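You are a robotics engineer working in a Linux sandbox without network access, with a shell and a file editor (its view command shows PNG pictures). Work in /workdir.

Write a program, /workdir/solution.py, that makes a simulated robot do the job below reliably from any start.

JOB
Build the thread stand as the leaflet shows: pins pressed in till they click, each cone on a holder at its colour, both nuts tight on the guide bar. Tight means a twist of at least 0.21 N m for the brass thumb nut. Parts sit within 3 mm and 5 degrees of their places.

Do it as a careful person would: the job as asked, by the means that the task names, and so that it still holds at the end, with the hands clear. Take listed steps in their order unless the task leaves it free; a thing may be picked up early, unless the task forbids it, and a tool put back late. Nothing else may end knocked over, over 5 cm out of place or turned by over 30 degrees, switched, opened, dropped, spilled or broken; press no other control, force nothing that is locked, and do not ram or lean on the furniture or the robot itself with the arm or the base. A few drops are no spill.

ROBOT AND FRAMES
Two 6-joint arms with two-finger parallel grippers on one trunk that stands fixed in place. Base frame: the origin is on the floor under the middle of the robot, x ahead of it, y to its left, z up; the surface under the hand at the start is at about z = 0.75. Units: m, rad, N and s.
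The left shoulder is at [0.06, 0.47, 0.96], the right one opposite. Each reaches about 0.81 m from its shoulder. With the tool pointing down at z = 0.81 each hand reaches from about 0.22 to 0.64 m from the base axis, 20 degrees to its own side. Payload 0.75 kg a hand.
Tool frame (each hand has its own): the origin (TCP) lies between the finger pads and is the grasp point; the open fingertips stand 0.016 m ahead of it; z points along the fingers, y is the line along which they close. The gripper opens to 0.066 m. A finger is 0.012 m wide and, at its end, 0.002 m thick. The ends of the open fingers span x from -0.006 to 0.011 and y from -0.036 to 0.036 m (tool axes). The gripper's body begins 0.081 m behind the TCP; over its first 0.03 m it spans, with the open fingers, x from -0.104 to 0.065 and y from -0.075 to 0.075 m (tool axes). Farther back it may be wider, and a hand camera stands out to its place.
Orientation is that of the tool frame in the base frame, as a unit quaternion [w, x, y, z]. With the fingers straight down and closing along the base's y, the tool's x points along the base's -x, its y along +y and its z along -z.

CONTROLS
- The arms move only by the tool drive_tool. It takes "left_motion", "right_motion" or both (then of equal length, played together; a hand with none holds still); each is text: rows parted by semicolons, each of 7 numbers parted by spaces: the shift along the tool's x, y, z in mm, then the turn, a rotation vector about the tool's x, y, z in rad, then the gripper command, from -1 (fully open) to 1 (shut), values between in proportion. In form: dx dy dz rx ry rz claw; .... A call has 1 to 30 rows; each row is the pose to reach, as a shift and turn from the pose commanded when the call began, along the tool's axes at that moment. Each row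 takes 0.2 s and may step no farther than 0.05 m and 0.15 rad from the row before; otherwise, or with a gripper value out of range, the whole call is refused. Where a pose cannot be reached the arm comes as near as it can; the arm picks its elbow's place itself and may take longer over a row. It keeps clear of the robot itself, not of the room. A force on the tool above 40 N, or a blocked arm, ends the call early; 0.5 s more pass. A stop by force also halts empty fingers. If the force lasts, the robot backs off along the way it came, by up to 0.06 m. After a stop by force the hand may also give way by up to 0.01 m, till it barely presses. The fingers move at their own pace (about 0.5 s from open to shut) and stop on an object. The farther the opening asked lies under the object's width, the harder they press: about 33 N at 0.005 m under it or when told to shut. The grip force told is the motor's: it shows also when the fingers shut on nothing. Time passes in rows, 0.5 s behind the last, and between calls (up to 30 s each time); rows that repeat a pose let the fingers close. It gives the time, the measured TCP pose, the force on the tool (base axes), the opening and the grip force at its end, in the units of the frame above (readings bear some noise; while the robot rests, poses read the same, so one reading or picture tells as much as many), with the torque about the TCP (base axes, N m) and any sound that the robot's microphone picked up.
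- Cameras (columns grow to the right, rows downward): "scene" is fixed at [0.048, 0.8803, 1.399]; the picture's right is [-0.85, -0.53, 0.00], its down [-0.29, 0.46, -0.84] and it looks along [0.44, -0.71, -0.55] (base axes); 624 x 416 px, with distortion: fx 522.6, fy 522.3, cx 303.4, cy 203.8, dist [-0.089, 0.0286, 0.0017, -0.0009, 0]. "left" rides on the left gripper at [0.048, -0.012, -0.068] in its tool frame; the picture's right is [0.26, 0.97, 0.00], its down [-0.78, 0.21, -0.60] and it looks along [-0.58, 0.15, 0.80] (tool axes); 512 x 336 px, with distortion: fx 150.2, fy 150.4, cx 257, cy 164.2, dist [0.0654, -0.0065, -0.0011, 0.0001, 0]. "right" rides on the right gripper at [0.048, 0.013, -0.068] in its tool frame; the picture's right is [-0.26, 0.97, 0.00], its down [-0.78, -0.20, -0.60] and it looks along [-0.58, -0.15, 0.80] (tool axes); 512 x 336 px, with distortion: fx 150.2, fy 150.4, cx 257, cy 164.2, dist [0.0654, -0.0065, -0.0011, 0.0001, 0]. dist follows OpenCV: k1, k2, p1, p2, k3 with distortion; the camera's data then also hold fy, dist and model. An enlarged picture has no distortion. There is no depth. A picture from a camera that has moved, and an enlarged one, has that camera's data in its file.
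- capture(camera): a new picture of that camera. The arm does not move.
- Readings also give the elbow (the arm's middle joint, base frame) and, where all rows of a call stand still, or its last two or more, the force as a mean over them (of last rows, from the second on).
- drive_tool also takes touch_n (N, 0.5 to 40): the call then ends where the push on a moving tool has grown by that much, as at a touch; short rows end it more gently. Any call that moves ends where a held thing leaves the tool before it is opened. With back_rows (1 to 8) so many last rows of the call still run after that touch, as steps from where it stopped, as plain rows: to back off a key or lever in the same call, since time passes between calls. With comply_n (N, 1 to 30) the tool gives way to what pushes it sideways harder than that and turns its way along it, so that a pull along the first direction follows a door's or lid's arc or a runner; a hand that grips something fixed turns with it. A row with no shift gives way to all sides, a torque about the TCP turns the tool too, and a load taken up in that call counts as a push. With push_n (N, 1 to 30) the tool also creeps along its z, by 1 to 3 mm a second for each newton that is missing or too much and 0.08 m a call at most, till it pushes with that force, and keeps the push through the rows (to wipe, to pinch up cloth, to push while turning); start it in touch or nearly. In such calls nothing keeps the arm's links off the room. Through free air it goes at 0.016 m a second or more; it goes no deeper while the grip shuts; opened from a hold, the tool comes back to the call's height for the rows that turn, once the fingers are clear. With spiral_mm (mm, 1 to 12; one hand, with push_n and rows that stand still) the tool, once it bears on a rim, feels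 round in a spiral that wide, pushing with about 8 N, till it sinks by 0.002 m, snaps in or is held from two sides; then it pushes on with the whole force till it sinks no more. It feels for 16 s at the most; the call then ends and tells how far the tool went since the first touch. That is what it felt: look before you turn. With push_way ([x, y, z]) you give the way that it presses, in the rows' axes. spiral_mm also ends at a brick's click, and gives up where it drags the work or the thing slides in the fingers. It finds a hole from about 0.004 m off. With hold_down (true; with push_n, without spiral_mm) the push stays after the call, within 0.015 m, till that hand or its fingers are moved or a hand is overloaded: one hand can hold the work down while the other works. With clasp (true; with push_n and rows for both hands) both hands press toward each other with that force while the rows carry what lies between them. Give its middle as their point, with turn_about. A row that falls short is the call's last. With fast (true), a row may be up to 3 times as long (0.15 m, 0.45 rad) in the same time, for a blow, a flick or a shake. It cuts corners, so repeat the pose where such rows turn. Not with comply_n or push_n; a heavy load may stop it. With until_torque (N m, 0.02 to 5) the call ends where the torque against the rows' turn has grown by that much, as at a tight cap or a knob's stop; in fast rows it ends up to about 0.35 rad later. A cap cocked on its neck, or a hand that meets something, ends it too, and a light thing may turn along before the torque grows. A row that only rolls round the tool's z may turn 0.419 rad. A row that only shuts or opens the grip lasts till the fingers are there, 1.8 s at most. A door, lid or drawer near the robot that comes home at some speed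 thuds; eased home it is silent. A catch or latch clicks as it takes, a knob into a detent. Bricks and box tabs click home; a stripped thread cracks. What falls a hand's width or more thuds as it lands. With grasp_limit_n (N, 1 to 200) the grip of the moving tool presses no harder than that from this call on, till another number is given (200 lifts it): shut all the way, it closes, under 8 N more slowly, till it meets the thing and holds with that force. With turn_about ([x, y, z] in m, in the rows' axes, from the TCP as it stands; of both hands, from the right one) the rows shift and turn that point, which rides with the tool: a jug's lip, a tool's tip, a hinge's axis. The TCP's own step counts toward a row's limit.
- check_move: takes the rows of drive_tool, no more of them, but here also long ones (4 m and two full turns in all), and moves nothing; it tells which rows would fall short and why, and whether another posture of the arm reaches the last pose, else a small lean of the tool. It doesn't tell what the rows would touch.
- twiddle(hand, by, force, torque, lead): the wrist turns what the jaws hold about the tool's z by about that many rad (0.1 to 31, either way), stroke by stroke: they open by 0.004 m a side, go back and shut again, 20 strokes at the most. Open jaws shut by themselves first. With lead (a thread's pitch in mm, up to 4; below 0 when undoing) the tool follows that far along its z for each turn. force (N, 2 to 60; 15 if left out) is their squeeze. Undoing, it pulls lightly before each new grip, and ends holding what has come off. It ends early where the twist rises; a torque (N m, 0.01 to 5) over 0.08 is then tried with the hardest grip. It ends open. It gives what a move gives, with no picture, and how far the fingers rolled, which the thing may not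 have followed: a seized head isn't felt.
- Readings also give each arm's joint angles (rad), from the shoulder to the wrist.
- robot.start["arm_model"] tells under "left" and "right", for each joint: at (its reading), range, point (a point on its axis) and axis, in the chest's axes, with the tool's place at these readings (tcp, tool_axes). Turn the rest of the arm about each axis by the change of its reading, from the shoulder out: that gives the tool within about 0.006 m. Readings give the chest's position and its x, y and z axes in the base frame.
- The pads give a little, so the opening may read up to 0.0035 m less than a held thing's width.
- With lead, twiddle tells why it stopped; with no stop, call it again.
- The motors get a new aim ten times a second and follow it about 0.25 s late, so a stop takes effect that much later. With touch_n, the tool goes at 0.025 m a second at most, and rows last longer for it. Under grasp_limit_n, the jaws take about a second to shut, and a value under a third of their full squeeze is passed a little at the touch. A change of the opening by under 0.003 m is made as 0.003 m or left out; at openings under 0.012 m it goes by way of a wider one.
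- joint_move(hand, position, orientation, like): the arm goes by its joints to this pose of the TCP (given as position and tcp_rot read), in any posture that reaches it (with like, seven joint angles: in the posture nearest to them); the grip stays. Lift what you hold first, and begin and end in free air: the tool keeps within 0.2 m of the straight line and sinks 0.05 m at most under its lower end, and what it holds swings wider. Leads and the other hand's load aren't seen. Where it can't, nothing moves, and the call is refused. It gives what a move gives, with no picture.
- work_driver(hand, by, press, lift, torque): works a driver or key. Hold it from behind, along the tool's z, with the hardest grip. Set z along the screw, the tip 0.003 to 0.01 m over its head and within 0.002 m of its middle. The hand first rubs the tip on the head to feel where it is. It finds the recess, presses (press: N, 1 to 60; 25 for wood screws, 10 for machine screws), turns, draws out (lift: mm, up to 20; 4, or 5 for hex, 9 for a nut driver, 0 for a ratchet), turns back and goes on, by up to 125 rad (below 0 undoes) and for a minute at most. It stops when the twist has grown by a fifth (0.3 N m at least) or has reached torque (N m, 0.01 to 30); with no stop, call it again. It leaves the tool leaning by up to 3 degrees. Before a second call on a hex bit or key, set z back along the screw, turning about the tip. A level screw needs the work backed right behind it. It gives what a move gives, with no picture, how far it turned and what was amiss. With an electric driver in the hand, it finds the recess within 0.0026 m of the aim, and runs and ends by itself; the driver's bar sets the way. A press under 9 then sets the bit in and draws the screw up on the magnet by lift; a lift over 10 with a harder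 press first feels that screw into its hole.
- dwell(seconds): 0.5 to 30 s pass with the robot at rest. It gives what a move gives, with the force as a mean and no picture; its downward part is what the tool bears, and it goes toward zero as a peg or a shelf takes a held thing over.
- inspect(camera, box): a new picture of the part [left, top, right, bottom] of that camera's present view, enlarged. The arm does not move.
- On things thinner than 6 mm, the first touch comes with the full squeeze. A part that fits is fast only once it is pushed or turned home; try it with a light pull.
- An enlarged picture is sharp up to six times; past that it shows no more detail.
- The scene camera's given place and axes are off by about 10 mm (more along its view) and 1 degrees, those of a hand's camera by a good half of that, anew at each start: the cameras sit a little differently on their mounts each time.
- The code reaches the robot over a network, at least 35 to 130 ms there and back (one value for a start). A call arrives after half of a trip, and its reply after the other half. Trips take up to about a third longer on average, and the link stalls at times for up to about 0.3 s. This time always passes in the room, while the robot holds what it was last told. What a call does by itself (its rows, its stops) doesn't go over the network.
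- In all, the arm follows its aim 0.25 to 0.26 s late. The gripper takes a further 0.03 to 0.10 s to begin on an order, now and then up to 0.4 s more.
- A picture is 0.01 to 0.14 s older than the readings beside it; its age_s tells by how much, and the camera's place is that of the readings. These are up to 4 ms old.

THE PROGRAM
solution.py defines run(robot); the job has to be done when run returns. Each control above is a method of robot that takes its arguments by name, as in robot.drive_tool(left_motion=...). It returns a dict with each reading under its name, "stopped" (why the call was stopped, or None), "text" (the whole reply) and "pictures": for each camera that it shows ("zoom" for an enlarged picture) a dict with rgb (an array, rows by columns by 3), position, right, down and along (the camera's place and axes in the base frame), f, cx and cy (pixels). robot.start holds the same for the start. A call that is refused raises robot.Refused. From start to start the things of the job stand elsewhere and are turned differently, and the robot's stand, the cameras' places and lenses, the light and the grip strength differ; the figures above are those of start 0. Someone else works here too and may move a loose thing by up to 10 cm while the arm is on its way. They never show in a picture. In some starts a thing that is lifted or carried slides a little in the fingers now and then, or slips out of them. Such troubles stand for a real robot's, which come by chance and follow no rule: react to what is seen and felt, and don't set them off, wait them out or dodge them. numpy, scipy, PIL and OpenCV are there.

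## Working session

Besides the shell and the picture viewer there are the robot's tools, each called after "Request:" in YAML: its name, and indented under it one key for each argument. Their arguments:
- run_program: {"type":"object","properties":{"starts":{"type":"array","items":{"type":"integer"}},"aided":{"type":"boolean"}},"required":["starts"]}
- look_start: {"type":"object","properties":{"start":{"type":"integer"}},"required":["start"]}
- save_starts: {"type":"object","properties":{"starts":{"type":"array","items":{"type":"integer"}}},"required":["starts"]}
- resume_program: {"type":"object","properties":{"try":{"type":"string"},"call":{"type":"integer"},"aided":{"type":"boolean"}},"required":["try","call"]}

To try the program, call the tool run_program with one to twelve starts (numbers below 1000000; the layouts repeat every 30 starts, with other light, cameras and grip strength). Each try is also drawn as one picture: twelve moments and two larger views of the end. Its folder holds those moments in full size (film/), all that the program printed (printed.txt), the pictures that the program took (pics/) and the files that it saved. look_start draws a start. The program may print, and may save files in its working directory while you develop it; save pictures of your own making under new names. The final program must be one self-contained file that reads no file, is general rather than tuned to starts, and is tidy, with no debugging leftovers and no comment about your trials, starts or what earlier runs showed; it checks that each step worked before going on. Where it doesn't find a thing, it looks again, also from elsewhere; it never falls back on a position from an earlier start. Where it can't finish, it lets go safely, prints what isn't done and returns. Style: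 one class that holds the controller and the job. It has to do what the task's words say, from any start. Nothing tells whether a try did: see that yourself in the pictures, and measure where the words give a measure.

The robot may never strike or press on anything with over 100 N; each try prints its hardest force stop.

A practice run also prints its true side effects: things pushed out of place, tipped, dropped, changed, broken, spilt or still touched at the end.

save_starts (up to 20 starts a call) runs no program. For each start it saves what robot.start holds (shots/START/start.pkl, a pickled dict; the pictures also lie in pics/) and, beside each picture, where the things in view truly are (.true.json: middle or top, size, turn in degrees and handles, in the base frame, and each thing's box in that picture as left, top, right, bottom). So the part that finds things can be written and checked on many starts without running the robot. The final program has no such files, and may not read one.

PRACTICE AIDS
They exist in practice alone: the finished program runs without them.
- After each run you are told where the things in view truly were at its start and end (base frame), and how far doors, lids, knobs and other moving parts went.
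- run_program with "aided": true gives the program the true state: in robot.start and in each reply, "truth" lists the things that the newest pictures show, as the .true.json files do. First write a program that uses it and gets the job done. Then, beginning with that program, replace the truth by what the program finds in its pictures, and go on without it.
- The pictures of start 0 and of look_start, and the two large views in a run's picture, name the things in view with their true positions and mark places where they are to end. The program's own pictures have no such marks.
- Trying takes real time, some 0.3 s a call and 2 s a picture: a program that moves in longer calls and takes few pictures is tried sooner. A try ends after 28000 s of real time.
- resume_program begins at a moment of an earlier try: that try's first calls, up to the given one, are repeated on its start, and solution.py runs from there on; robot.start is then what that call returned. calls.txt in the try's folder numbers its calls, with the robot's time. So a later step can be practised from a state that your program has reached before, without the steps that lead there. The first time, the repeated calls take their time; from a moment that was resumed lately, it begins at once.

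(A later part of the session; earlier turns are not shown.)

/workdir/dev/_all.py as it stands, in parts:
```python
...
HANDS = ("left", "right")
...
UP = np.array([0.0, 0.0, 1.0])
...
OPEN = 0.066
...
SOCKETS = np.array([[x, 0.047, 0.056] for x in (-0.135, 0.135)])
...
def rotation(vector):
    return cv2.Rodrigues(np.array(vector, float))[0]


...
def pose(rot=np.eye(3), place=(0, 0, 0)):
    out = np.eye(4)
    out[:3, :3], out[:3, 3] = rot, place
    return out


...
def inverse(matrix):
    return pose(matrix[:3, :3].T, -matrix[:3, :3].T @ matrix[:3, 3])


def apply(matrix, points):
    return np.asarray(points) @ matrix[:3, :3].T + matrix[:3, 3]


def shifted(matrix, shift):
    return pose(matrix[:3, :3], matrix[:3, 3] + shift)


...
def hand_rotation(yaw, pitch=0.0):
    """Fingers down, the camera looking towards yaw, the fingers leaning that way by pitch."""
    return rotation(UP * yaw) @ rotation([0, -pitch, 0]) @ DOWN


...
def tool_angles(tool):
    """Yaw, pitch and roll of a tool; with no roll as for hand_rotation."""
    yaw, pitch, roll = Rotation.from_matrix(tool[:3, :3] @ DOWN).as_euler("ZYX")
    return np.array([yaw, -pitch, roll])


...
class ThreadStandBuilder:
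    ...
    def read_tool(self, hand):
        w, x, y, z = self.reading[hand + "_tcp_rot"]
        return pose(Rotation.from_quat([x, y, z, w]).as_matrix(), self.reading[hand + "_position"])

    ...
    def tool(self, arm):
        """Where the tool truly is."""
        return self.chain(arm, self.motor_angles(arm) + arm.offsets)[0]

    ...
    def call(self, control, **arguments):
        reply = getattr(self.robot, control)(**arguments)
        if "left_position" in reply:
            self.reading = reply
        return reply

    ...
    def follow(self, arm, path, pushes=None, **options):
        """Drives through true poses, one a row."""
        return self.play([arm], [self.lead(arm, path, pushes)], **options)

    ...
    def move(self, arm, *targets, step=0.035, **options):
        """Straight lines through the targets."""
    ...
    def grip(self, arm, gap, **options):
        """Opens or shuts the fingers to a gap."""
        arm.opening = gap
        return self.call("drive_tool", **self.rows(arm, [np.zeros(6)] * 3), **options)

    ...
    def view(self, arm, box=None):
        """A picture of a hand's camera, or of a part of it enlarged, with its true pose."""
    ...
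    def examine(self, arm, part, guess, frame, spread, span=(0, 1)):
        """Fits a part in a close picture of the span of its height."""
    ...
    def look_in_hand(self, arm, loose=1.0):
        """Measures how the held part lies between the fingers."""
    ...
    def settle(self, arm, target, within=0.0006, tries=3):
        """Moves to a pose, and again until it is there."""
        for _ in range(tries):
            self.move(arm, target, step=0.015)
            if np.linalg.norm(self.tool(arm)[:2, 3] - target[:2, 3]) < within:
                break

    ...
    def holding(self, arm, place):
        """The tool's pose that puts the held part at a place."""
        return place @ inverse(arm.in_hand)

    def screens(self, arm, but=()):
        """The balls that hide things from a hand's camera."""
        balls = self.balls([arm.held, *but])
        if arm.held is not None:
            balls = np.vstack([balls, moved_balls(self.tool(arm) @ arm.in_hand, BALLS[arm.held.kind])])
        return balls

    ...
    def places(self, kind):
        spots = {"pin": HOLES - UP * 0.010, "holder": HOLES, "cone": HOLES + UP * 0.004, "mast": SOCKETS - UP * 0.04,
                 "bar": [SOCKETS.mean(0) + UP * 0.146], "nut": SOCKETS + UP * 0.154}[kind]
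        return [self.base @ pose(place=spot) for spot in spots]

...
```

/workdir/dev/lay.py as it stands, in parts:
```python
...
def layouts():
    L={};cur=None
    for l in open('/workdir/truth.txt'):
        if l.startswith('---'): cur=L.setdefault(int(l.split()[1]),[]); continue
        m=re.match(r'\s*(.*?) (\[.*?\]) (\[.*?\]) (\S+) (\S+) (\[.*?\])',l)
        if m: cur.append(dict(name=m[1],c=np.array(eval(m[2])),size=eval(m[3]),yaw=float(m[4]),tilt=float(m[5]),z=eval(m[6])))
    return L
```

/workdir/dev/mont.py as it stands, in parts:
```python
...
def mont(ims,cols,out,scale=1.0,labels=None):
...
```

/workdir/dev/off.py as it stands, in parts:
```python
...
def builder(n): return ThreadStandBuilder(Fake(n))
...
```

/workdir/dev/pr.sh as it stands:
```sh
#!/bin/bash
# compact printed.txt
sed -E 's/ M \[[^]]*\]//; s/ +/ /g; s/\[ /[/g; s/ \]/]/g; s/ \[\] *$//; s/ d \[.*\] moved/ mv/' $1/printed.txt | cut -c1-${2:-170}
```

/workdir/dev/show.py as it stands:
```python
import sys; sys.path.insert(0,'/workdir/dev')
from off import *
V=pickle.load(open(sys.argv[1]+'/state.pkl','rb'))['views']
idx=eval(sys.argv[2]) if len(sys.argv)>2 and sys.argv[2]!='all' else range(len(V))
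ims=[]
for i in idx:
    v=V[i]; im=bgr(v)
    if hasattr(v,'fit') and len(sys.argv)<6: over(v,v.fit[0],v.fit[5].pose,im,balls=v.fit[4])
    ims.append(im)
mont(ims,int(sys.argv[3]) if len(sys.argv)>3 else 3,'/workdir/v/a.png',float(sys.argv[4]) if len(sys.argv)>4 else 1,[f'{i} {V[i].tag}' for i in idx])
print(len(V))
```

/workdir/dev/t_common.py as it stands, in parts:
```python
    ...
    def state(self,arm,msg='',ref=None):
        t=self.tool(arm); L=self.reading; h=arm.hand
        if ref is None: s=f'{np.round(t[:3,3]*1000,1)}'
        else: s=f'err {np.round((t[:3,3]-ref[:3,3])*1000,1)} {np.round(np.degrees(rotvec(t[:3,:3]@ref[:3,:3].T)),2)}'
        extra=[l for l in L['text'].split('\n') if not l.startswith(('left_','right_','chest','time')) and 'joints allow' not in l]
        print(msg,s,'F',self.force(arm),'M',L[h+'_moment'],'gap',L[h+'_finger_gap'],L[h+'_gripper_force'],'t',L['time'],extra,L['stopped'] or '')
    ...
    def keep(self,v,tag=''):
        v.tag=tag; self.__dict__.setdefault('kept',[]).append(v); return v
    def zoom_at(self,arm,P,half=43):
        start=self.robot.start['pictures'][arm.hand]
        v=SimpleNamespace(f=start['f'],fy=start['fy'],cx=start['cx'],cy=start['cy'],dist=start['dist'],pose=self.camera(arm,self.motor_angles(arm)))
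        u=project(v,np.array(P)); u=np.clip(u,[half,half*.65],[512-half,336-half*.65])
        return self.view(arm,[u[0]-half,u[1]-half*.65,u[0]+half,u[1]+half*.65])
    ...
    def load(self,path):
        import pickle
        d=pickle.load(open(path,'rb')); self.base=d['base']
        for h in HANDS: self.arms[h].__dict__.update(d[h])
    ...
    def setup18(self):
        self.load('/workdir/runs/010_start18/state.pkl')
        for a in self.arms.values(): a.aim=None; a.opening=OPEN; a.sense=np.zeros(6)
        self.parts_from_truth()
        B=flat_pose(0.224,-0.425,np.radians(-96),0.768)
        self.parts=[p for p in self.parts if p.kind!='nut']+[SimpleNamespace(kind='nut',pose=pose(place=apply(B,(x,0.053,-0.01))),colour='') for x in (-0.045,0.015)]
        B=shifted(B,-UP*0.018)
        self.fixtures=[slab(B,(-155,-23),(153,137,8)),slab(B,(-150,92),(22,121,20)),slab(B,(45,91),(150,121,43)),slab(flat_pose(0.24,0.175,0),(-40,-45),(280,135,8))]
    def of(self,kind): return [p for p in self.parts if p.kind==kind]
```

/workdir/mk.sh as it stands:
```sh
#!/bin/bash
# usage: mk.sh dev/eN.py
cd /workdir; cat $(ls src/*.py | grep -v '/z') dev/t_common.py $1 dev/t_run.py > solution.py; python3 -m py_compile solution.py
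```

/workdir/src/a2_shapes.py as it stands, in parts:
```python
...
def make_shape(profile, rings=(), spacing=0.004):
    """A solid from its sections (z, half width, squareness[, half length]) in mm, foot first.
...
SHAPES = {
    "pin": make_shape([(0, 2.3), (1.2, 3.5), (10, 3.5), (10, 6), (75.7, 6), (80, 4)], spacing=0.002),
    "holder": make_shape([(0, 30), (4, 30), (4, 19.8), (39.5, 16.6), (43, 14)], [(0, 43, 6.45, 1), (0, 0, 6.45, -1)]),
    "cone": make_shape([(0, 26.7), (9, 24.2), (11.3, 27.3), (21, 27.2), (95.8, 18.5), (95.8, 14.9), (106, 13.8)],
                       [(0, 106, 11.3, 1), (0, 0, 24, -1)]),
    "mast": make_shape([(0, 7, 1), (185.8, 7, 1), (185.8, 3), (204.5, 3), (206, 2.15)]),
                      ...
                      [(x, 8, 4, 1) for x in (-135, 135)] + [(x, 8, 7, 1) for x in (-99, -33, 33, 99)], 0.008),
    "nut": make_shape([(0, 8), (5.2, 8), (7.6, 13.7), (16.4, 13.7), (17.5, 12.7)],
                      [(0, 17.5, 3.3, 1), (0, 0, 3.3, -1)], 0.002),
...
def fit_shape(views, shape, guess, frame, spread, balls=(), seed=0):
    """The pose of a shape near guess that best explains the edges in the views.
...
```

View /workdir/v/a.png

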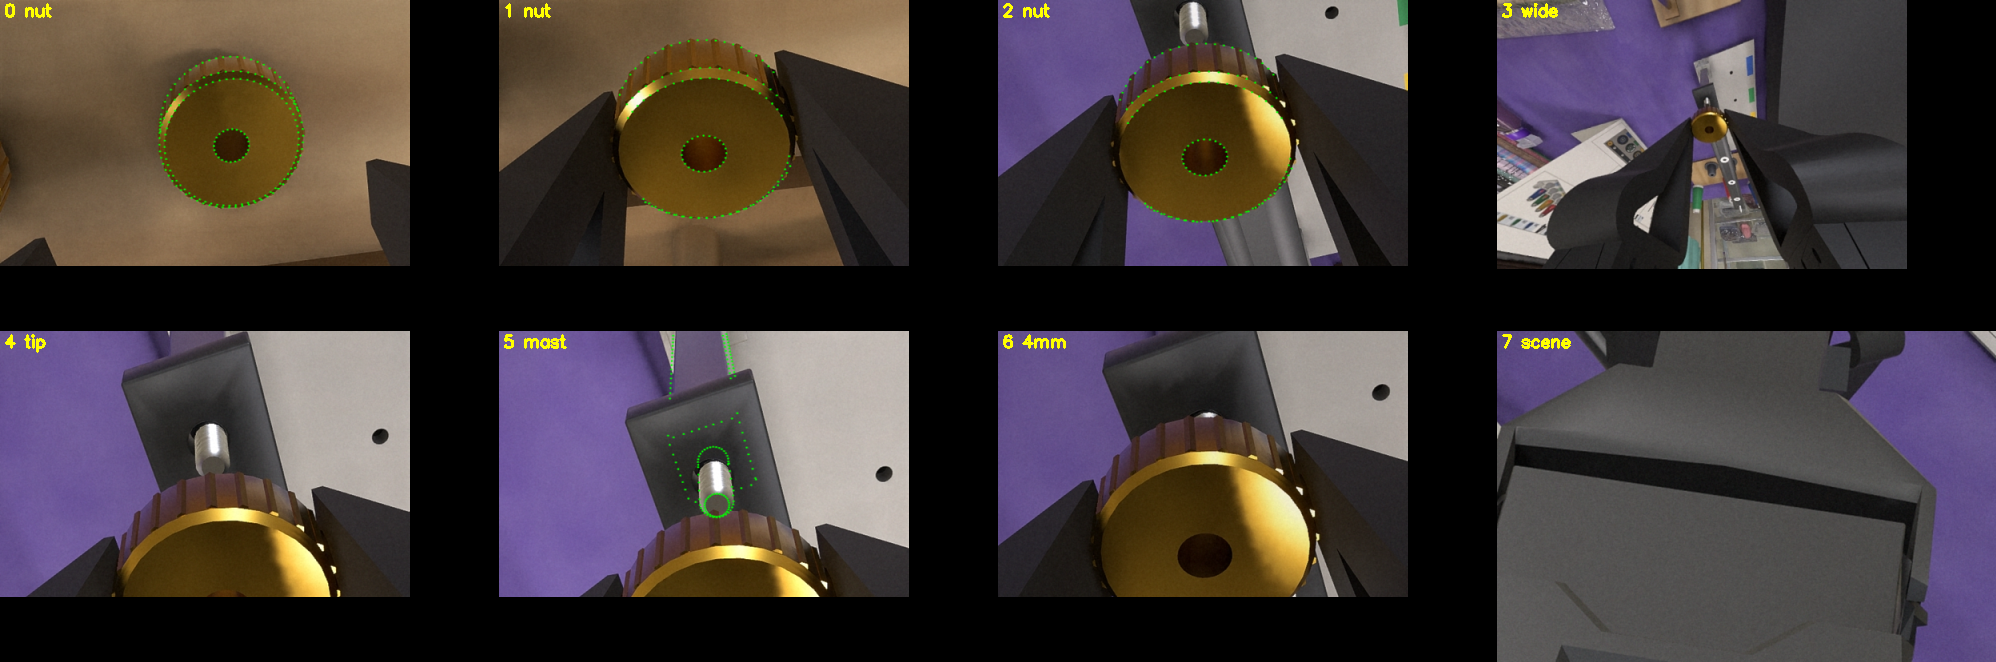

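```bash
cd /workdir && python3 - <<'E'
p='src/a2_shapes.py'; t=open(p).read()
t=t.replace('''    "nut": make_shape(''','''    "stud": make_shape([(-12, 3), (-1.5, 3), (0, 2.15)], spacing=0.001),
    "nut": make_shape(''')
open(p,'w').write(t)
E
cat > dev/e17.py <<'E'
VERBOSE=('travel','grip','fit','move'); RESUME=18
def main(s,R,Lf):
    s.setup18(); s.load('/workdir/runs/031_start18/state.pkl'); Lf.parked=True
    for p,g in zip(s.of('mast'),s.places('mast')): p.pose=g
    s.of('bar')[0].pose=s.places('bar')[0]
    k=int(np.argmin([g[1,3] for g in s.places('nut')])); arm=R
    part=s.of('nut')[0]; arm.held=part; arm.in_hand=inverse(s.tool(arm))@pose(place=apply(s.tool(arm),(0,0,0.021)))
    s.look_in_hand(arm,2); s.look_in_hand(arm)
    tip=pose(place=apply(s.base,SOCKETS[k]+UP*0.166))
    at=lambda z,d=(0,0,0): s.holding(arm,shifted(tip,UP*z+np.array(d)/1000))
    s.move(arm,at(0.034))
    stud=SimpleNamespace(kind='stud',pose=tip)
    v=s.zoom_at(arm,tip[:3,3]); f=fit_shape([v],SHAPES['stud'],tip,tip,(.002,.002,0.0003,.003,.003,0),s.screens(arm,s.parts)); tip=pose(place=f.pose[:3,3])
    for d in ((0,0,0),(1,0,0),(2,0,0),(3,0,0),(4,0,0),(0,-2,0),(0,2,0),(-2,0,0),(0,0,0)):
        s.move(arm,at(0.005,d)) if 0 else None
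        s.follow(arm,[at(z/1000,d) for z in (6,5,4,3,2,1,0,-1,-2,-3,-4,-5,-6)])
        s.state(arm,f'peck {d}',at(0)); s.look_in_hand(arm); print('    foot',np.round(((s.tool(arm)@arm.in_hand)[:3,3]-tip[:3,3])*1000,1))
    r=s.call('twiddle',hand='right',by=12,force=15,torque=0.3,lead=1.0); arm.aim=None; s.state(arm,'twiddle',at(0))
    s.keep(s.view(arm),'wide'); s.look_in_hand(arm,2); print('    foot',np.round(((s.tool(arm)@arm.in_hand)[:3,3]-tip[:3,3])*1000,1))
E
./mk.sh dev/e17.py
```

```text
(no output)
```

Request:
resume_program:
  try: "031_start18"
  call: 231
  aided: true

```text
start 18: the program ran to its end; ended at 353 s after 28 calls; force stops 0; side effects: none; picture: runs/032_start18/film.png
truly, at the start (base frame, m): thread stand base middle [0.391, -0.046, 0.778], turned -89.0 degrees; cone holder middle [0.24, 0.175, 0.779], turned -90.0 degrees; red thread cone middle [0.347, 0.267, 0.811], turned -46.0 degrees; cone holder middle [0.32, 0.175, 0.779], turned -90.0 degrees; yellow thread cone middle [0.24, 0.265, 0.811], turned -90.0 degrees; cone holder middle [0.4, 0.175, 0.779], turned -90.0 degrees; green thread cone middle [0.516, 0.321, 0.807], turned 74.0 degrees; cone holder middle [0.517, 0.168, 0.779], turned -2.0 degrees; blue thread cone middle [0.244, 0.367, 0.803], turned 16.0 degrees; square mast middle [0.323, -0.5, 0.861], turned -96.0 degrees; square mast middle [0.317, -0.563, 0.861], turned -96.0 degrees; thread guide bar middle [0.224, -0.425, 0.772], turned -96.0 degrees; spool pin middle [0.343, -0.305, 0.8], turned -96.0 degrees; spool pin middle [0.339, -0.349, 0.8], turned -96.0 degrees; spool pin middle [0.334, -0.394, 0.8], turned -96.0 degrees; spool pin middle [0.329, -0.439, 0.8], turned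 -96.0 degrees
truly, at the end (base frame, m): thread stand base middle [0.269, -0.053, 0.778], turned -91.0 degrees; cone holder middle [0.24, 0.175, 0.779], turned -90.0 degrees; red thread cone middle [0.347, 0.267, 0.811], turned -46.0 degrees; cone holder middle [0.32, 0.175, 0.779], turned -90.0 degrees; yellow thread cone middle [0.24, 0.265, 0.811], turned -90.0 degrees; cone holder middle [0.4, 0.175, 0.779], turned -90.0 degrees; green thread cone middle [0.516, 0.321, 0.807], turned 74.0 degrees; cone holder middle [0.517, 0.168, 0.779], turned -2.0 degrees; blue thread cone middle [0.244, 0.367, 0.803], turned 16.0 degrees; square mast middle [0.318, 0.081, 0.869], turned 89.0 degrees; square mast middle [0.313, -0.189, 0.869], turned -1.0 degrees; thread guide bar middle [0.316, -0.054, 0.956], turned 89.0 degrees; spool pin middle [0.343, -0.305, 0.8], turned -96.0 degrees; spool pin middle [0.339, -0.349, 0.8], turned -96.0 degrees; spool pin middle [0.334, -0.394, 0.8], turned -96.0 degrees; spool pin middle [0.329, -0.439, 0.8], turned -96.0 degrees
t [ 313.  -188.7  965.8] ax [-0.1  0.4] yaw -0.1 sh 0.92 n 120 st 0.4 d [0.1 0.  0.1] [0.3 0.2 1.2] moved [-0.1 -0.1 -0.3]
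    foot [ 2.1 -0.3 -5.6]
peck (2, 0, 0) err [ 2.3  0.7 -5.5] [0.17 0.   0.21] F [-0.2 -0.3  6.5] M [-0.28, 0.11, 0.02] gap 0.0268 32.5 t 275.8 [] 
   #5 fit nut [ 313.2 -187.5  965.9] ax [0.1 0.7] yaw -0.0 sh 0.92 n 117 st 0.4 d [0.1 0.  0.1] [0.3 0.2 1.2] moved [0.1 0.1 0. ]
    foot [ 2.4  0.8 -5.5]
peck (3, 0, 0) err [ 2.8  1.9 -5.4] [0.32 0.12 0.16] F [ 1.   1.2 10.5] M [-0.26, 0.13, 0.05] gap 0.0266 32.7 t 279.1 [] 
   #6 fit nut [ 313.8 -186.7  965.8] ax [0.1 0.9] yaw -0.8 sh 0.92 n 116 st 0.7 d [0.1 0.  0.1] [0.3 0.2 1.2] moved [ 0.2 -0.4 -0.1]
    foot [ 3.   1.6 -5.6]
peck (4, 0, 0) err [4.5 1.2 0. ] [ 0.69 -0.27  0.38] F [ 0.8  1.3 15.5] M [-0.23, 0.17, 0.08] gap 0.0266 32.2 t 282.5 [] 
   #7 fit nut [ 314.9 -187.2  971.9] ax [0.9 0.6] yaw -0.7 sh 0.94 n 114 st 0.9 d [0.1 0.  0.1] [0.3 0.2 1.2] moved [-0.6 -0.3  0.5]
    foot [4.  1.2 0.5]
peck (0, -2, 0) err [ 1.9 -0.8 -1. ] [ 0.59 -0.75  0.09] F [-0.1 -2.1 13.2] M [-0.03, 0.03, 0.02] gap 0.0251 33.1 t 286.3 [] 
   #8 fit nut [ 312.8 -188.8  971.7] ax [-0.9 -4.3] yaw -1.2 sh 0.90 n 105 st 1.8 d [0.1 0.  0.1] [0.3 0.2 1.2] moved [-0.2  0.1  1.3]
    foot [ 1.9 -0.5  0.4]
peck (0, 2, 0) err [2.1 3.1 0.3] [ 0.66 -0.94 -0.36] F [ 2.2 -0.1 16.9] M [-0.24, 0.16, -0.01] gap 0.0251 33.0 t 289.6 [] 
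   #9 fit nut [ 313.3 -185.2  971.7] ax [-0.9 -0.2] yaw -0.8 sh 0.90 n 102 st 0.3 d [0.1 0.1 0.1] [0.3 0.2 1.3] moved [ 0.1 -0.1  0.1]
    foot [2.5 3.1 0.3]
peck (-2, 0, 0) err [-0.2  1.3 -0.1] [ 0.58 -0.51  0.2 ] F [ 1.4  1.7 15.1] M [-0.24, 0.07, 0.0] gap 0.0251 32.4 t 292.9 [] 
   #10 fit nut [ 310.8 -186.8  971.8] ax [-1.1 -0.6] yaw -0.1 sh 0.90 n 102 st 0.6 d [0.1 0.1 0.1] [0.3 0.2 1.2] moved [0.  0.1 0.6]
    foot [-0.1  1.6  0.4]
peck (0, 0, 0) err [ 1.   0.5 -5.5] [ 0.14 -0.1  -0.06] F [0.8 1.4 9.7] M [-0.27, 0.18, 0.04] gap 0.0251 32.7 t 296.1 [] 
   #11 fit nut [ 312.1 -188.2  966. ] ax [-0.2  0.6] yaw -0.2 sh 0.90 n 102 st 0.3 d [0.1 0.1 0.1] [0.3 0.2 1.2] moved [ 0.2 -0.4  0.1]
    foot [ 1.2  0.2 -5.4]
twiddle err [ 1.2 -2.6 -9.9] [  -1.68    2.89 -146.34] F [-1.94 -1.94 -2.3 ] M [0.17, -0.07, -0.02] gap 0.0654 0.0 t 353.0 ['fingers rolled: 12.008', 'strokes: 5'] 
   #13 fit nut [ 312.8 -190.3  963.7] ax [-0.1 -0.6] yaw -144.9 sh 0.83 n 151 st 4.1 d [0.1 0.1 0.1] [0.2 0.2 1.1] moved [ 0.2 -4.5  2.2]
    foot [ 2.  -1.9 -7.6]
wall 118.03181314468384 cpu 2.15013274 sim 353.0
```

```bash
cd /workdir && dev/pr.sh runs/032_start18 | head -14; python3 dev/show.py runs/032_start18 '[2,11,12,13]' 4 0.9; tail -5 runs/032_start18/calls.txt
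```

```text
 #0 fit nut [312.5 -189.8 976.9] ax [-0.3 0.5] yaw -0.4 sh 0.90 n 120 st 1.8 mv [-1.2 -1.6 -0.1]
 #1 fit nut [312.4 -189.8 976.6] ax [-0.2 0.5] yaw -0.6 sh 0.89 n 119 st 0.2 mv [-0. 0. -0.2]
 move err [0.1 0.3 1.4] [0.26 -0.07 -0.25] F [0.3 1.4 -3.] gap 0.0268 32.7 t 265.9
 #2 fit stud [310.9 -188.3 971.3] ax [-0. 0.] yaw 0.0 sh 0.73 n 39 st 1.0 mv [-1.9 0.4 0.]
peck (0, 0, 0) err [0.9 -0.3 -6.2] [-0.1 -0.07 0.18] F [1.5 1.9 8.3] gap 0.0268 33.0 t 269.2
 #3 fit nut [312. -188.8 965.9] ax [-0.4 0.3] yaw -0.2 sh 0.86 n 113 st 0.6 mv [0.2 -0.2 0.8]
 foot [1.2 -0.5 -5.5]
peck (1, 0, 0) err [2.3 -0.2 -5.3] [-0.01 0.11 0.09] F [1.7 1.3 11.] gap 0.0268 33.0 t 272.5
 #4 fit nut [313. -188.7 965.8] ax [-0.1 0.4] yaw -0.1 sh 0.92 n 120 st 0.4 mv [-0.1 -0.1 -0.3]
 foot [2.1 -0.3 -5.6]
peck (2, 0, 0) err [2.3 0.7 -5.5] [0.17 0. 0.21] F [-0.2 -0.3 6.5] gap 0.0268 32.5 t 275.8
 #5 fit nut [313.2 -187.5 965.9] ax [0.1 0.7] yaw -0.0 sh 0.92 n 117 st 0.4 mv [0.1 0.1 0.]
 foot [2.4 0.8 -5.5]
peck (3, 0, 0) err [2.8 1.9 -5.4] [0.32 0.12 0.16] F [1. 1.2 10.5] gap 0.0266 32.7 t 279.1
14
255 296.1 s drive_tool
256 296.2 s inspect
257 353.0 s twiddle
258 353.1 s capture
259 353.2 s inspect
```

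View /workdir/v/a.png

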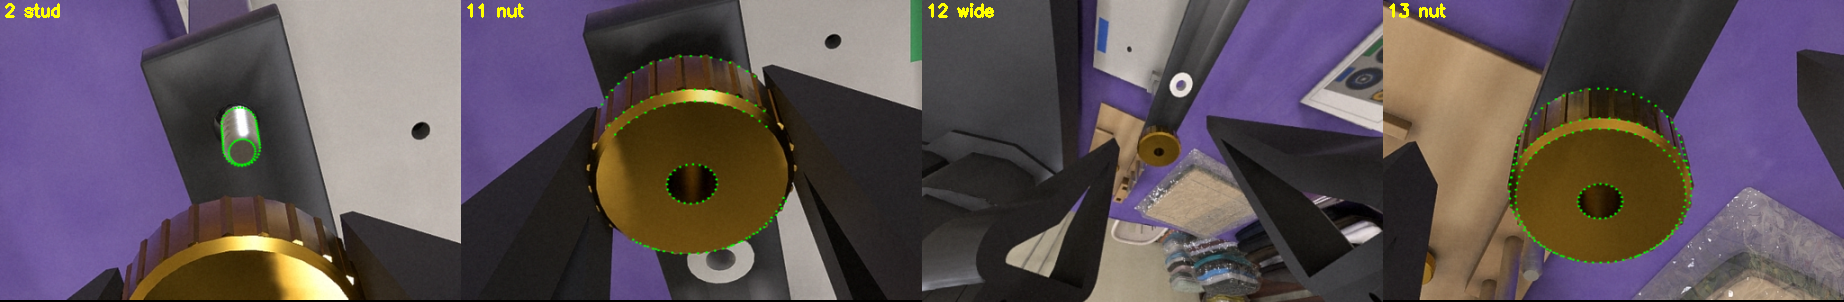

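```bash
cd /workdir && cat > dev/e18.py <<'E'
VERBOSE=('travel','grip','fit','move'); RESUME=18
def main(s,R,Lf):
    s.setup18(); s.load('/workdir/runs/032_start18/state.pkl'); Lf.parked=True
    for p,g in zip(s.of('mast'),s.places('mast')): p.pose=g
    s.of('bar')[0].pose=s.places('bar')[0]
    arm=R; part=s.of('nut')[0]; tip=pose(place=(0.3128,-0.1903,0.9713)); part.pose=shifted(tip,-UP*0.0076)
    for k in range(4):
        print(s.reading['right_joint angles'])
        T=pose(hand_rotation(tool_angles(s.tool(arm))[0]),part.pose[:3,3]+UP*0.023); s.settle(arm,T)
        r=s.call('twiddle',hand='right',by=20,force=15,torque=0.3,lead=1.0); arm.aim=None; arm.opening=OPEN; s.state(arm,'twiddle',pose(T[:3,:3],tip[:3,3]))
        f=s.examine(arm,part,shifted(part.pose,-UP*0.002),pose(place=part.pose[:3,3]),(.002,.002,.002,.01,.01,0)); part.pose=f.pose; print('    foot',np.round((f.pose[:3,3]-tip[:3,3])*1000,1))
        if 'rolled: 20' not in r['text'] and k>1: break
E
./mk.sh dev/e18.py; python3 - <<'E'
import pickle
print(pickle.load(open('/workdir/shots/18/start.pkl','rb'))['arm_model']['right']['range'])
E
```

```text
[[-3.05433, 3.05433], [-1.81514, 1.22173], [0.0, 0.0], [0.03491, 3.10669], [-3.05433, 3.05433], [-1.8326, 2.19911], [-3.05433, 3.05433]]
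```

Request:
resume_program:
  try: "032_start18"
  call: 259
  aided: true

```text
start 18: the program ran to its end; ended at 531 s after 18 calls; force stops 0; side effects: none; picture: runs/033_start18/film.png
truly, at the start (base frame, m): thread stand base middle [0.391, -0.046, 0.778], turned -89.0 degrees; cone holder middle [0.24, 0.175, 0.779], turned -90.0 degrees; red thread cone middle [0.347, 0.267, 0.811], turned -46.0 degrees; cone holder middle [0.32, 0.175, 0.779], turned -90.0 degrees; yellow thread cone middle [0.24, 0.265, 0.811], turned -90.0 degrees; cone holder middle [0.4, 0.175, 0.779], turned -90.0 degrees; green thread cone middle [0.516, 0.321, 0.807], turned 74.0 degrees; cone holder middle [0.517, 0.168, 0.779], turned -2.0 degrees; blue thread cone middle [0.244, 0.367, 0.803], turned 16.0 degrees; square mast middle [0.323, -0.5, 0.861], turned -96.0 degrees; square mast middle [0.317, -0.563, 0.861], turned -96.0 degrees; thread guide bar middle [0.224, -0.425, 0.772], turned -96.0 degrees; spool pin middle [0.343, -0.305, 0.8], turned -96.0 degrees; spool pin middle [0.339, -0.349, 0.8], turned -96.0 degrees; spool pin middle [0.334, -0.394, 0.8], turned -96.0 degrees; spool pin middle [0.329, -0.439, 0.8], turned -96.0 degrees
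truly, at the end (base frame, m): thread stand base middle [0.269, -0.053, 0.778], turned -91.0 degrees; cone holder middle [0.24, 0.175, 0.779], turned -90.0 degrees; red thread cone middle [0.347, 0.267, 0.811], turned -46.0 degrees; cone holder middle [0.32, 0.175, 0.779], turned -90.0 degrees; yellow thread cone middle [0.24, 0.265, 0.811], turned -90.0 degrees; cone holder middle [0.4, 0.175, 0.779], turned -90.0 degrees; green thread cone middle [0.516, 0.321, 0.807], turned 74.0 degrees; blue thread cone middle [0.244, 0.367, 0.803], turned 16.0 degrees; square mast middle [0.318, 0.081, 0.869], turned 89.0 degrees; square mast middle [0.314, -0.189, 0.869], turned -2.0 degrees; thread guide bar middle [0.316, -0.054, 0.956], turned 89.0 degrees; spool pin middle [0.343, -0.305, 0.8], turned -96.0 degrees; spool pin middle [0.339, -0.349, 0.8], turned -96.0 degrees; spool pin middle [0.334, -0.394, 0.8], turned -96.0 degrees; spool pin middle [0.329, -0.439, 0.8], turned -96.0 degrees; brass thumb nut middle [0.314, -0.189, 0.968], turned -54.0 degrees
[0.808, 0.093, 0.0, 1.73, 0.072, 1.312, 1.88]
   move err [0.4 0.8 5.3] [ 0.08 -0.6   0.15] F [ 0.   1.2 -5.5] M [0.13, 0.09, 0.01] gap 0.0251 32.7 t 354.7 [] 
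   move err [1.3 0.3 3.6] [ 0.24 -0.28  0.32] F [ 0.7  0.4 -0.2] M [-0.09, -0.09, 0.0] gap 0.0251 33.0 t 355.4 [] 
   move err [1.1 0.5 2.4] [ 0.3  -0.19 -0.18] F [ 0.4 -0.4  0.9] M [-0.13, 0.04, 0.06] gap 0.0251 32.9 t 356.2 [] 
twiddle err [ 0.7  2.4 14.3] [  0.03   0.22 -38.12] F [-0.87 -0.7  -0.38] M [-0.02, -0.02, 0.02] gap 0.0654 0.1 t 424.0 ['fingers rolled: 13.265', 'strokes: 5'] 
   #0 fit nut [ 312.4 -191.1  961.7] ax [-0.3 -0.3] yaw -0.0 sh 0.87 n 160 st 1.0 d [0.1 0.1 0.1] [0.2 0.2 0. ] moved [-0.4 -0.8 -0. ]
    foot [-0.4 -0.8 -9.6]
[0.815, 0.087, 0.0, 1.716, 0.059, 1.326, 2.557]
   move err [ 2.1 -1.3  4.5] [ 0.21 -0.63 -0.49] F [4.7 4.7 0.7] M [-0.07, 0.14, -0.01] gap 0.0654 0.1 t 424.9 [] 
   move err [ 1.4 -1.3  2.3] [ 0.21 -0.62 -0.22] F [0.7 0.1 2.5] M [-0.16, 0.08, 0.0] gap 0.0654 0.1 t 425.7 [] 
   move err [0.7 0.6 1.4] [-0.02 -0.37  0.1 ] F [-2.5 -3.2 -1.2] M [0.01, -0.06, 0.01] gap 0.0654 0.0 t 426.5 [] 
twiddle err [-0.1  1.3 10.9] [ -0.05   0.55 120.02] F [ 0.22 -0.18  0.05] M [-0.01, 0.11, -0.04] gap 0.06 0.2 t 510.8 ['fingers rolled: 12.985', 'strokes: 8', 'stopped: the twist at the wrist rose to the torque asked for'] the twist at the wrist rose to the torque asked for
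   #1 fit nut [ 312.2 -188.6  959.8] ax [-0.1 -0. ] yaw 0.0 sh 0.89 n 167 st 1.4 d [0.1 0.1 0.1] [0.2 0.2 0. ] moved [-0.1  2.5  0.1]
    foot [ -0.6   1.7 -11.5]
[0.817, 0.091, 0.0, 1.724, 0.056, 1.325, 0.464]
   move err [-2.  -2.  -0.6] [0.17 0.21 0.14] F [4.9 5.3 0.7] M [-0.13, 0.17, -0.02] gap 0.0659 0.0 t 512.2 [] 
   move err [-0.5 -1.2  0.7] [ 0.13 -0.16  0.24] F [-3.9 -3.6 -2. ] M [0.17, -0.07, 0.01] gap 0.0659 0.0 t 512.9 [] 
   move err [ 0.2 -0.4  1. ] [ 0.12 -0.16  0.24] F [-3.9 -3.8 -2.4] M [0.2, -0.08, -0.01] gap 0.0659 0.0 t 513.7 [] 
twiddle err [-4.9 11.9 12.8] [  0.41   1.   -90.45] F [-0.49  0.    0.22] M [-0.09, 0.01, 0.04] gap 0.0397 0.0 t 531.4 ['fingers rolled: 1.414', 'strokes: 3', 'stopped: the twist at the wrist rose to the torque asked for'] the twist at the wrist rose to the torque asked for
   #2 fit nut [ 313.2 -190.3  959.7] ax [-0.2 -0.6] yaw -0.0 sh 0.88 n 158 st 1.7 d [0.1 0.1 0.1] [0.2 0.2 0. ] moved [ 0.9 -1.8  1.9]
    foot [  0.4  -0.  -11.6]
wall 216.33720064163208 cpu 1.317508319 sim 531.4
```

```bash
cd /workdir && tail -3 runs/033_start18/calls.txt; cat > dev/e19.py <<'E'
VERBOSE=('travel','grip'); RESUME=18
def main(s,R,Lf):
    s.setup18(); s.load('/workdir/runs/033_start18/state.pkl'); Lf.parked=True
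    arm=R; foot=np.array((0.313,-0.190,0.9597))
    def yaw():
        return [(t['yaw'],t['centre']) for t in s.robot.capture(camera='right')['truth'] if 'nut' in t['name']]
    print(yaw(),s.reading['right_joint angles'])
    T=pose(hand_rotation(tool_angles(s.tool(arm))[0]),foot+UP*0.023); s.move(arm,shifted(T,UP*0.02),T); s.settle(arm,T); print(yaw())
    s.grip(arm,0)
    for k in range(1,14):
        s.follow(arm,[T@pose(rotation(UP*0.04*k))]*3); s.state(arm,f'turn {k*0.04:.2f}',T)
        if k%3==1: print(yaw())
        if abs(s.reading['right_moment'][2])>0.5: break
    s.move(arm,s.tool(arm)); s.grip(arm,0.05); print(yaw())
E
./mk.sh dev/e19.py
```

```text
275 513.7 s drive_tool
276 531.4 s twiddle
277 531.5 s inspect
```

Request:
resume_program:
  try: "033_start18"
  call: 277
  aided: true

```text
start 18: the program ran to its end; ended at 551 s after 27 calls; force stops 0; side effects: none; picture: runs/034_start18/film.png
truly, at the start (base frame, m): thread stand base middle [0.391, -0.046, 0.778], turned -89.0 degrees; cone holder middle [0.24, 0.175, 0.779], turned -90.0 degrees; red thread cone middle [0.347, 0.267, 0.811], turned -46.0 degrees; cone holder middle [0.32, 0.175, 0.779], turned -90.0 degrees; yellow thread cone middle [0.24, 0.265, 0.811], turned -90.0 degrees; cone holder middle [0.4, 0.175, 0.779], turned -90.0 degrees; green thread cone middle [0.516, 0.321, 0.807], turned 74.0 degrees; cone holder middle [0.517, 0.168, 0.779], turned -2.0 degrees; blue thread cone middle [0.244, 0.367, 0.803], turned 16.0 degrees; square mast middle [0.323, -0.5, 0.861], turned -96.0 degrees; square mast middle [0.317, -0.563, 0.861], turned -96.0 degrees; thread guide bar middle [0.224, -0.425, 0.772], turned -96.0 degrees; spool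 pin middle [0.343, -0.305, 0.8], turned -96.0 degrees; spool pin middle [0.339, -0.349, 0.8], turned -96.0 degrees; spool pin middle [0.334, -0.394, 0.8], turned -96.0 degrees; spool pin middle [0.329, -0.439, 0.8], turned -96.0 degrees
truly, at the end (base frame, m): thread stand base middle [0.269, -0.053, 0.778], turned -91.0 degrees; cone holder middle [0.24, 0.175, 0.779], turned -90.0 degrees; red thread cone middle [0.347, 0.267, 0.811], turned -46.0 degrees; cone holder middle [0.32, 0.175, 0.779], turned -90.0 degrees; yellow thread cone middle [0.24, 0.265, 0.811], turned -90.0 degrees; cone holder middle [0.4, 0.175, 0.779], turned -90.0 degrees; green thread cone middle [0.516, 0.321, 0.807], turned 74.0 degrees; cone holder middle [0.517, 0.168, 0.779], turned -2.0 degrees; blue thread cone middle [0.244, 0.367, 0.803], turned 16.0 degrees; square mast middle [0.318, 0.081, 0.869], turned 89.0 degrees; square mast middle [0.314, -0.189, 0.869], turned -2.0 degrees; thread guide bar middle [0.316, -0.054, 0.956], turned 89.0 degrees; spool pin middle [0.343, -0.305, 0.8], turned -96.0 degrees; spool pin middle [0.339, -0.349, 0.8], turned -96.0 degrees; spool pin middle [0.334, -0.394, 0.8], turned -96.0 degrees; spool pin middle [0.329, -0.439, 0.8], turned -96.0 degrees
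[(-54.0, [0.314, -0.189, 0.968])] [0.836, 0.096, 0.0, 1.71, 0.075, 1.318, 2.058]
[(-54.0, [0.314, -0.189, 0.968])]
   grip [ 313.2 -190.3  983.1] F [-1.14 -1.47  0.47] M [-0.12, 0.2, 0.03] gap 0.0264 33.2 t 536.8 [] 
turn 0.04 err [ 0.9 -0.  -0. ] [ 0.07 -0.04 -2.7 ] F [0.68 0.4  5.48] M [0.02, -0.09, 0.03] gap 0.026 33.1 t 538.0 [] 
[(-53.0, [0.315, -0.189, 0.968])]
turn 0.08 err [-0.7 -0.4 -0. ] [ 0.14 -0.11 -5.88] F [4.45 4.69 5.71] M [-0.02, -0.01, -0.19] gap 0.0255 33.2 t 539.2 [] 
turn 0.12 err [-0.9 -0.2  0. ] [ 0.32 -0.11 -7.27] F [-1.18 -1.63 -0.1 ] M [0.11, -0.17, -0.06] gap 0.0253 33.0 t 540.4 [] 
turn 0.16 err [-0.5 -0.7 -0. ] [ 0.04 -0.22 -9.07] F [-2.72 -2.23 -0.05] M [0.2, -0.11, -0.01] gap 0.0251 33.1 t 541.5 [] 
[(-54.0, [0.314, -0.189, 0.968])]
turn 0.20 err [-0.6 -0.6  0.1] [  0.04  -0.09 -10.78] F [-2.24 -2.19  0.39] M [0.03, -0.16, 0.15] gap 0.0251 32.9 t 542.7 [] 
turn 0.24 err [-0.5 -0.5  0.1] [  0.    -0.22 -12.24] F [-2.27 -2.8  -0.01] M [0.06, -0.1, 0.29] gap 0.0251 33.1 t 543.9 [] 
turn 0.28 err [-1.  -0.3  0.4] [ -0.13   0.13 -13.71] F [-2.48 -2.6  -0.05] M [-0.07, 0.04, 0.41] gap 0.0251 32.7 t 545.0 [] 
[(-55.0, [0.314, -0.189, 0.969])]
turn 0.32 err [-0.2  0.3  0.2] [  0.1   -0.03 -15.57] F [-0.73 -1.98  2.11] M [-0.18, 0.2, 0.49] gap 0.0253 33.0 t 546.3 [] 
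turn 0.36 err [-0.4  0.5  0.1] [  0.2    0.03 -17.59] F [-0.41 -0.49 -0.29] M [-0.01, -0.05, 0.49] gap 0.0253 32.8 t 547.4 [] 
turn 0.40 err [-1.3  0.4  0.1] [ -0.04   0.18 -19.55] F [-3.64 -3.03 -3.48] M [0.19, -0.21, 0.52] gap 0.0255 32.7 t 548.6 [] 
[(-56.0, [0.313, -0.189, 0.969])]
   grip [ 312.8 -190.1  982.8] F [-1.71 -1.2  -1.46] M [0.06, -0.1, 0.02] gap 0.0505 0.0 t 550.8 [] 
[(-55.0, [0.314, -0.189, 0.968])]
wall 37.13034248352051 cpu 1.05408446 sim 550.8
```

```bash
cd /workdir && cat dev/lay.py dev/mont.py; cat > dev/g1.py <<'E'
from off import *
from lay import *
L=layouts(); ims=[]
for n in range(30):
    s=builder(n); T=L[n]
    b=[t for t in T if 'base' in t['name']][0]; p=[t for t in T if 'pin' in t['name']][0]
    print(n,[np.round(s.read_tool(h)[:3,3],2).tolist() for h in HANDS],'base',np.round(b['c'][:2],2),b['yaw'],'pin',np.round(p['c'][:2],2),p['yaw'])
    if n<12: ims+= [np.ascontiguousarray(s.robot.start['pictures'][h]['rgb'][::-1,::-1,::-1]) for h in HANDS]
mont(ims,6,'/workdir/v/a.png',0.62)
E
python3 dev/g1.py
```

```text
import re,numpy as np
def layouts():
    L={};cur=None
    for l in open('/workdir/truth.txt'):
        if l.startswith('---'): cur=L.setdefault(int(l.split()[1]),[]); continue
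        m=re.match(r'\s*(.*?) (\[.*?\]) (\[.*?\]) (\S+) (\S+) (\[.*?\])',l)
        if m: cur.append(dict(name=m[1],c=np.array(eval(m[2])),size=eval(m[3]),yaw=float(m[4]),tilt=float(m[5]),z=eval(m[6])))
    return L
import cv2,numpy as np,sys,pickle
def mont(ims,cols,out,scale=1.0,labels=None):
    ims=[cv2.resize(i,None,fx=scale,fy=scale,interpolation=cv2.INTER_CUBIC if scale>1 else cv2.INTER_AREA) if scale!=1 else i.copy() for i in ims]
    H=max(i.shape[0] for i in ims);W=max(i.shape[1] for i in ims)
    rows=(len(ims)+cols-1)//cols
    o=np.zeros((rows*H,cols*W,3),np.uint8)
    for k,i in enumerate(ims):
        i=np.ascontiguousarray(i)
        cv2.putText(i,str(labels[k]) if labels else str(k),(4,16),0,0.55,(0,255,255),2)
        o[k//cols*H:k//cols*H+i.shape[0],k%cols*W:k%cols*W+i.shape[1]]=i
    cv2.imwrite(out,o)
def bgr(p): return np.ascontiguousarray(p['rgb'][:,:,::-1])
0 [[0.41, 0.38, 1.07], [0.29, -0.02, 1.02]] base [0.55 0.07] 83.0 pin [ 0.42 -0.12] -91.0
1 [[0.31, 0.16, 1.07], [0.27, -0.1, 1.07]] base [ 0.5  -0.05] 94.0 pin [ 0.36 -0.24] -92.0
2 [[0.41, 0.26, 1.02], [0.32, -0.14, 1.06]] base [ 0.52 -0.02] -91.0 pin [ 0.43 -0.23] -89.0
3 [[0.34, 0.1, 1.03], [0.27, -0.1, 1.07]] base [ 0.48 -0.06] -107.0 pin [ 0.44 -0.28] -90.0
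4 [[0.33, 0.13, 1.01], [0.32, -0.15, 1.03]] base [ 0.42 -0.01] -98.0 pin [ 0.32 -0.24] -83.0
5 [[0.34, 0.08, 0.96], [0.26, -0.12, 1.08]] base [ 0.42 -0.07] -81.0 pin [ 0.35 -0.29] -96.0
6 [[0.32, 0.16, 1.06], [0.26, -0.11, 1.06]] base [ 0.49 -0.01] -95.0 pin [ 0.41 -0.23] -96.0
7 [[0.27, 0.1, 1.07], [0.38, -0.18, 0.99]] base [ 0.48 -0.05] -91.0 pin [ 0.34 -0.29] -93.0
8 [[0.28, 0.08, 1.07], [0.31, -0.18, 1.09]] base [ 0.46 -0.05] 84.0 pin [ 0.4  -0.28] -82.0
9 [[0.32, 0.15, 1.07], [0.28, -0.08, 1.08]] base [ 0.43 -0.02] -67.0 pin [ 0.38 -0.23] -90.0
10 [[0.33, 0.11, 0.99], [0.31, -0.16, 1.05]] base [ 0.51 -0.06] -106.0 pin [ 0.44 -0.29] -92.0
11 [[0.29, 0.35, 1.07], [0.29, 0.01, 1.04]] base [0.41 0.09] -3.0 pin [ 0.4  -0.09] -97.0
12 [[0.27, 0.09, 1.06], [0.32, -0.14, 1.01]] base [ 0.51 -0.06] -76.0 pin [ 0.42 -0.28] -94.0
13 [[0.31, 0.16, 1.08], [0.32, -0.16, 1.07]] base [ 0.45 -0.02] -81.0 pin [ 0.4  -0.24] -93.0
14 [[0.28, 0.08, 1.08], [0.38, -0.18, 1.0]] base [ 0.45 -0.09] -1.0 pin [ 0.41 -0.28] -91.0
15 [[0.3, 0.37, 1.08], [0.35, 0.01, 0.96]] base [0.36 0.14] -74.0 pin [ 0.36 -0.11] -90.0
16 [[0.38, 0.18, 0.99], [0.26, -0.12, 1.07]] base [ 0.55 -0.02] -90.0 pin [ 0.45 -0.23] -89.0
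17 [[0.34, 0.24, 1.09], [0.29, -0.04, 1.06]] base [0.51 0.03] 94.0 pin [ 0.37 -0.13] -87.0
18 [[0.28, 0.08, 1.05], [0.32, -0.14, 1.01]] base [ 0.39 -0.05] -89.0 pin [ 0.34 -0.3 ] -96.0
19 [[0.4, 0.3, 1.06], [0.28, -0.07, 1.06]] base [0.48 0.05] -94.0 pin [ 0.41 -0.18] -86.0
20 [[0.41, 0.31, 1.07], [0.28, -0.06, 1.05]] base [0.38 0.03] 106.0 pin [ 0.33 -0.19] -92.0
21 [[0.33, 0.12, 1.0], [0.26, -0.12, 1.07]] base [ 0.47 -0.07] -66.0 pin [ 0.44 -0.31] -99.0
22 [[0.33, 0.11, 1.01], [0.42, -0.27, 1.04]] base [ 0.45 -0.07] -93.0 pin [ 0.45 -0.3 ] -90.0
23 [[0.31, 0.35, 1.07], [0.29, 0.02, 0.96]] base [0.51 0.13] 89.0 pin [ 0.38 -0.08] -90.0
24 [[0.34, 0.11, 0.99], [0.36, -0.21, 1.06]] base [ 0.49 -0.08] -88.0 pin [ 0.44 -0.3 ] -92.0
25 [[0.39, 0.15, 0.97], [0.33, -0.13, 0.99]] base [ 0.4  -0.02] 141.0 pin [ 0.38 -0.23] -92.0
26 [[0.33, 0.13, 1.0], [0.26, -0.12, 1.08]] base [ 0.51 -0.07] -77.0 pin [ 0.42 -0.3 ] -84.0
27 [[0.31, 0.16, 1.08], [0.31, -0.16, 1.08]] base [ 0.46 -0.08] -83.0 pin [ 0.42 -0.28] -90.0
28 [[0.34, 0.08, 1.03], [0.32, -0.15, 1.03]] base [ 0.37 -0.05] -60.0 pin [ 0.35 -0.3 ] -91.0
29 [[0.36, 0.2, 1.0], [0.27, -0.1, 1.06]] base [ 0.51 -0.06] 93.0 pin [ 0.36 -0.23] -88.0
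```

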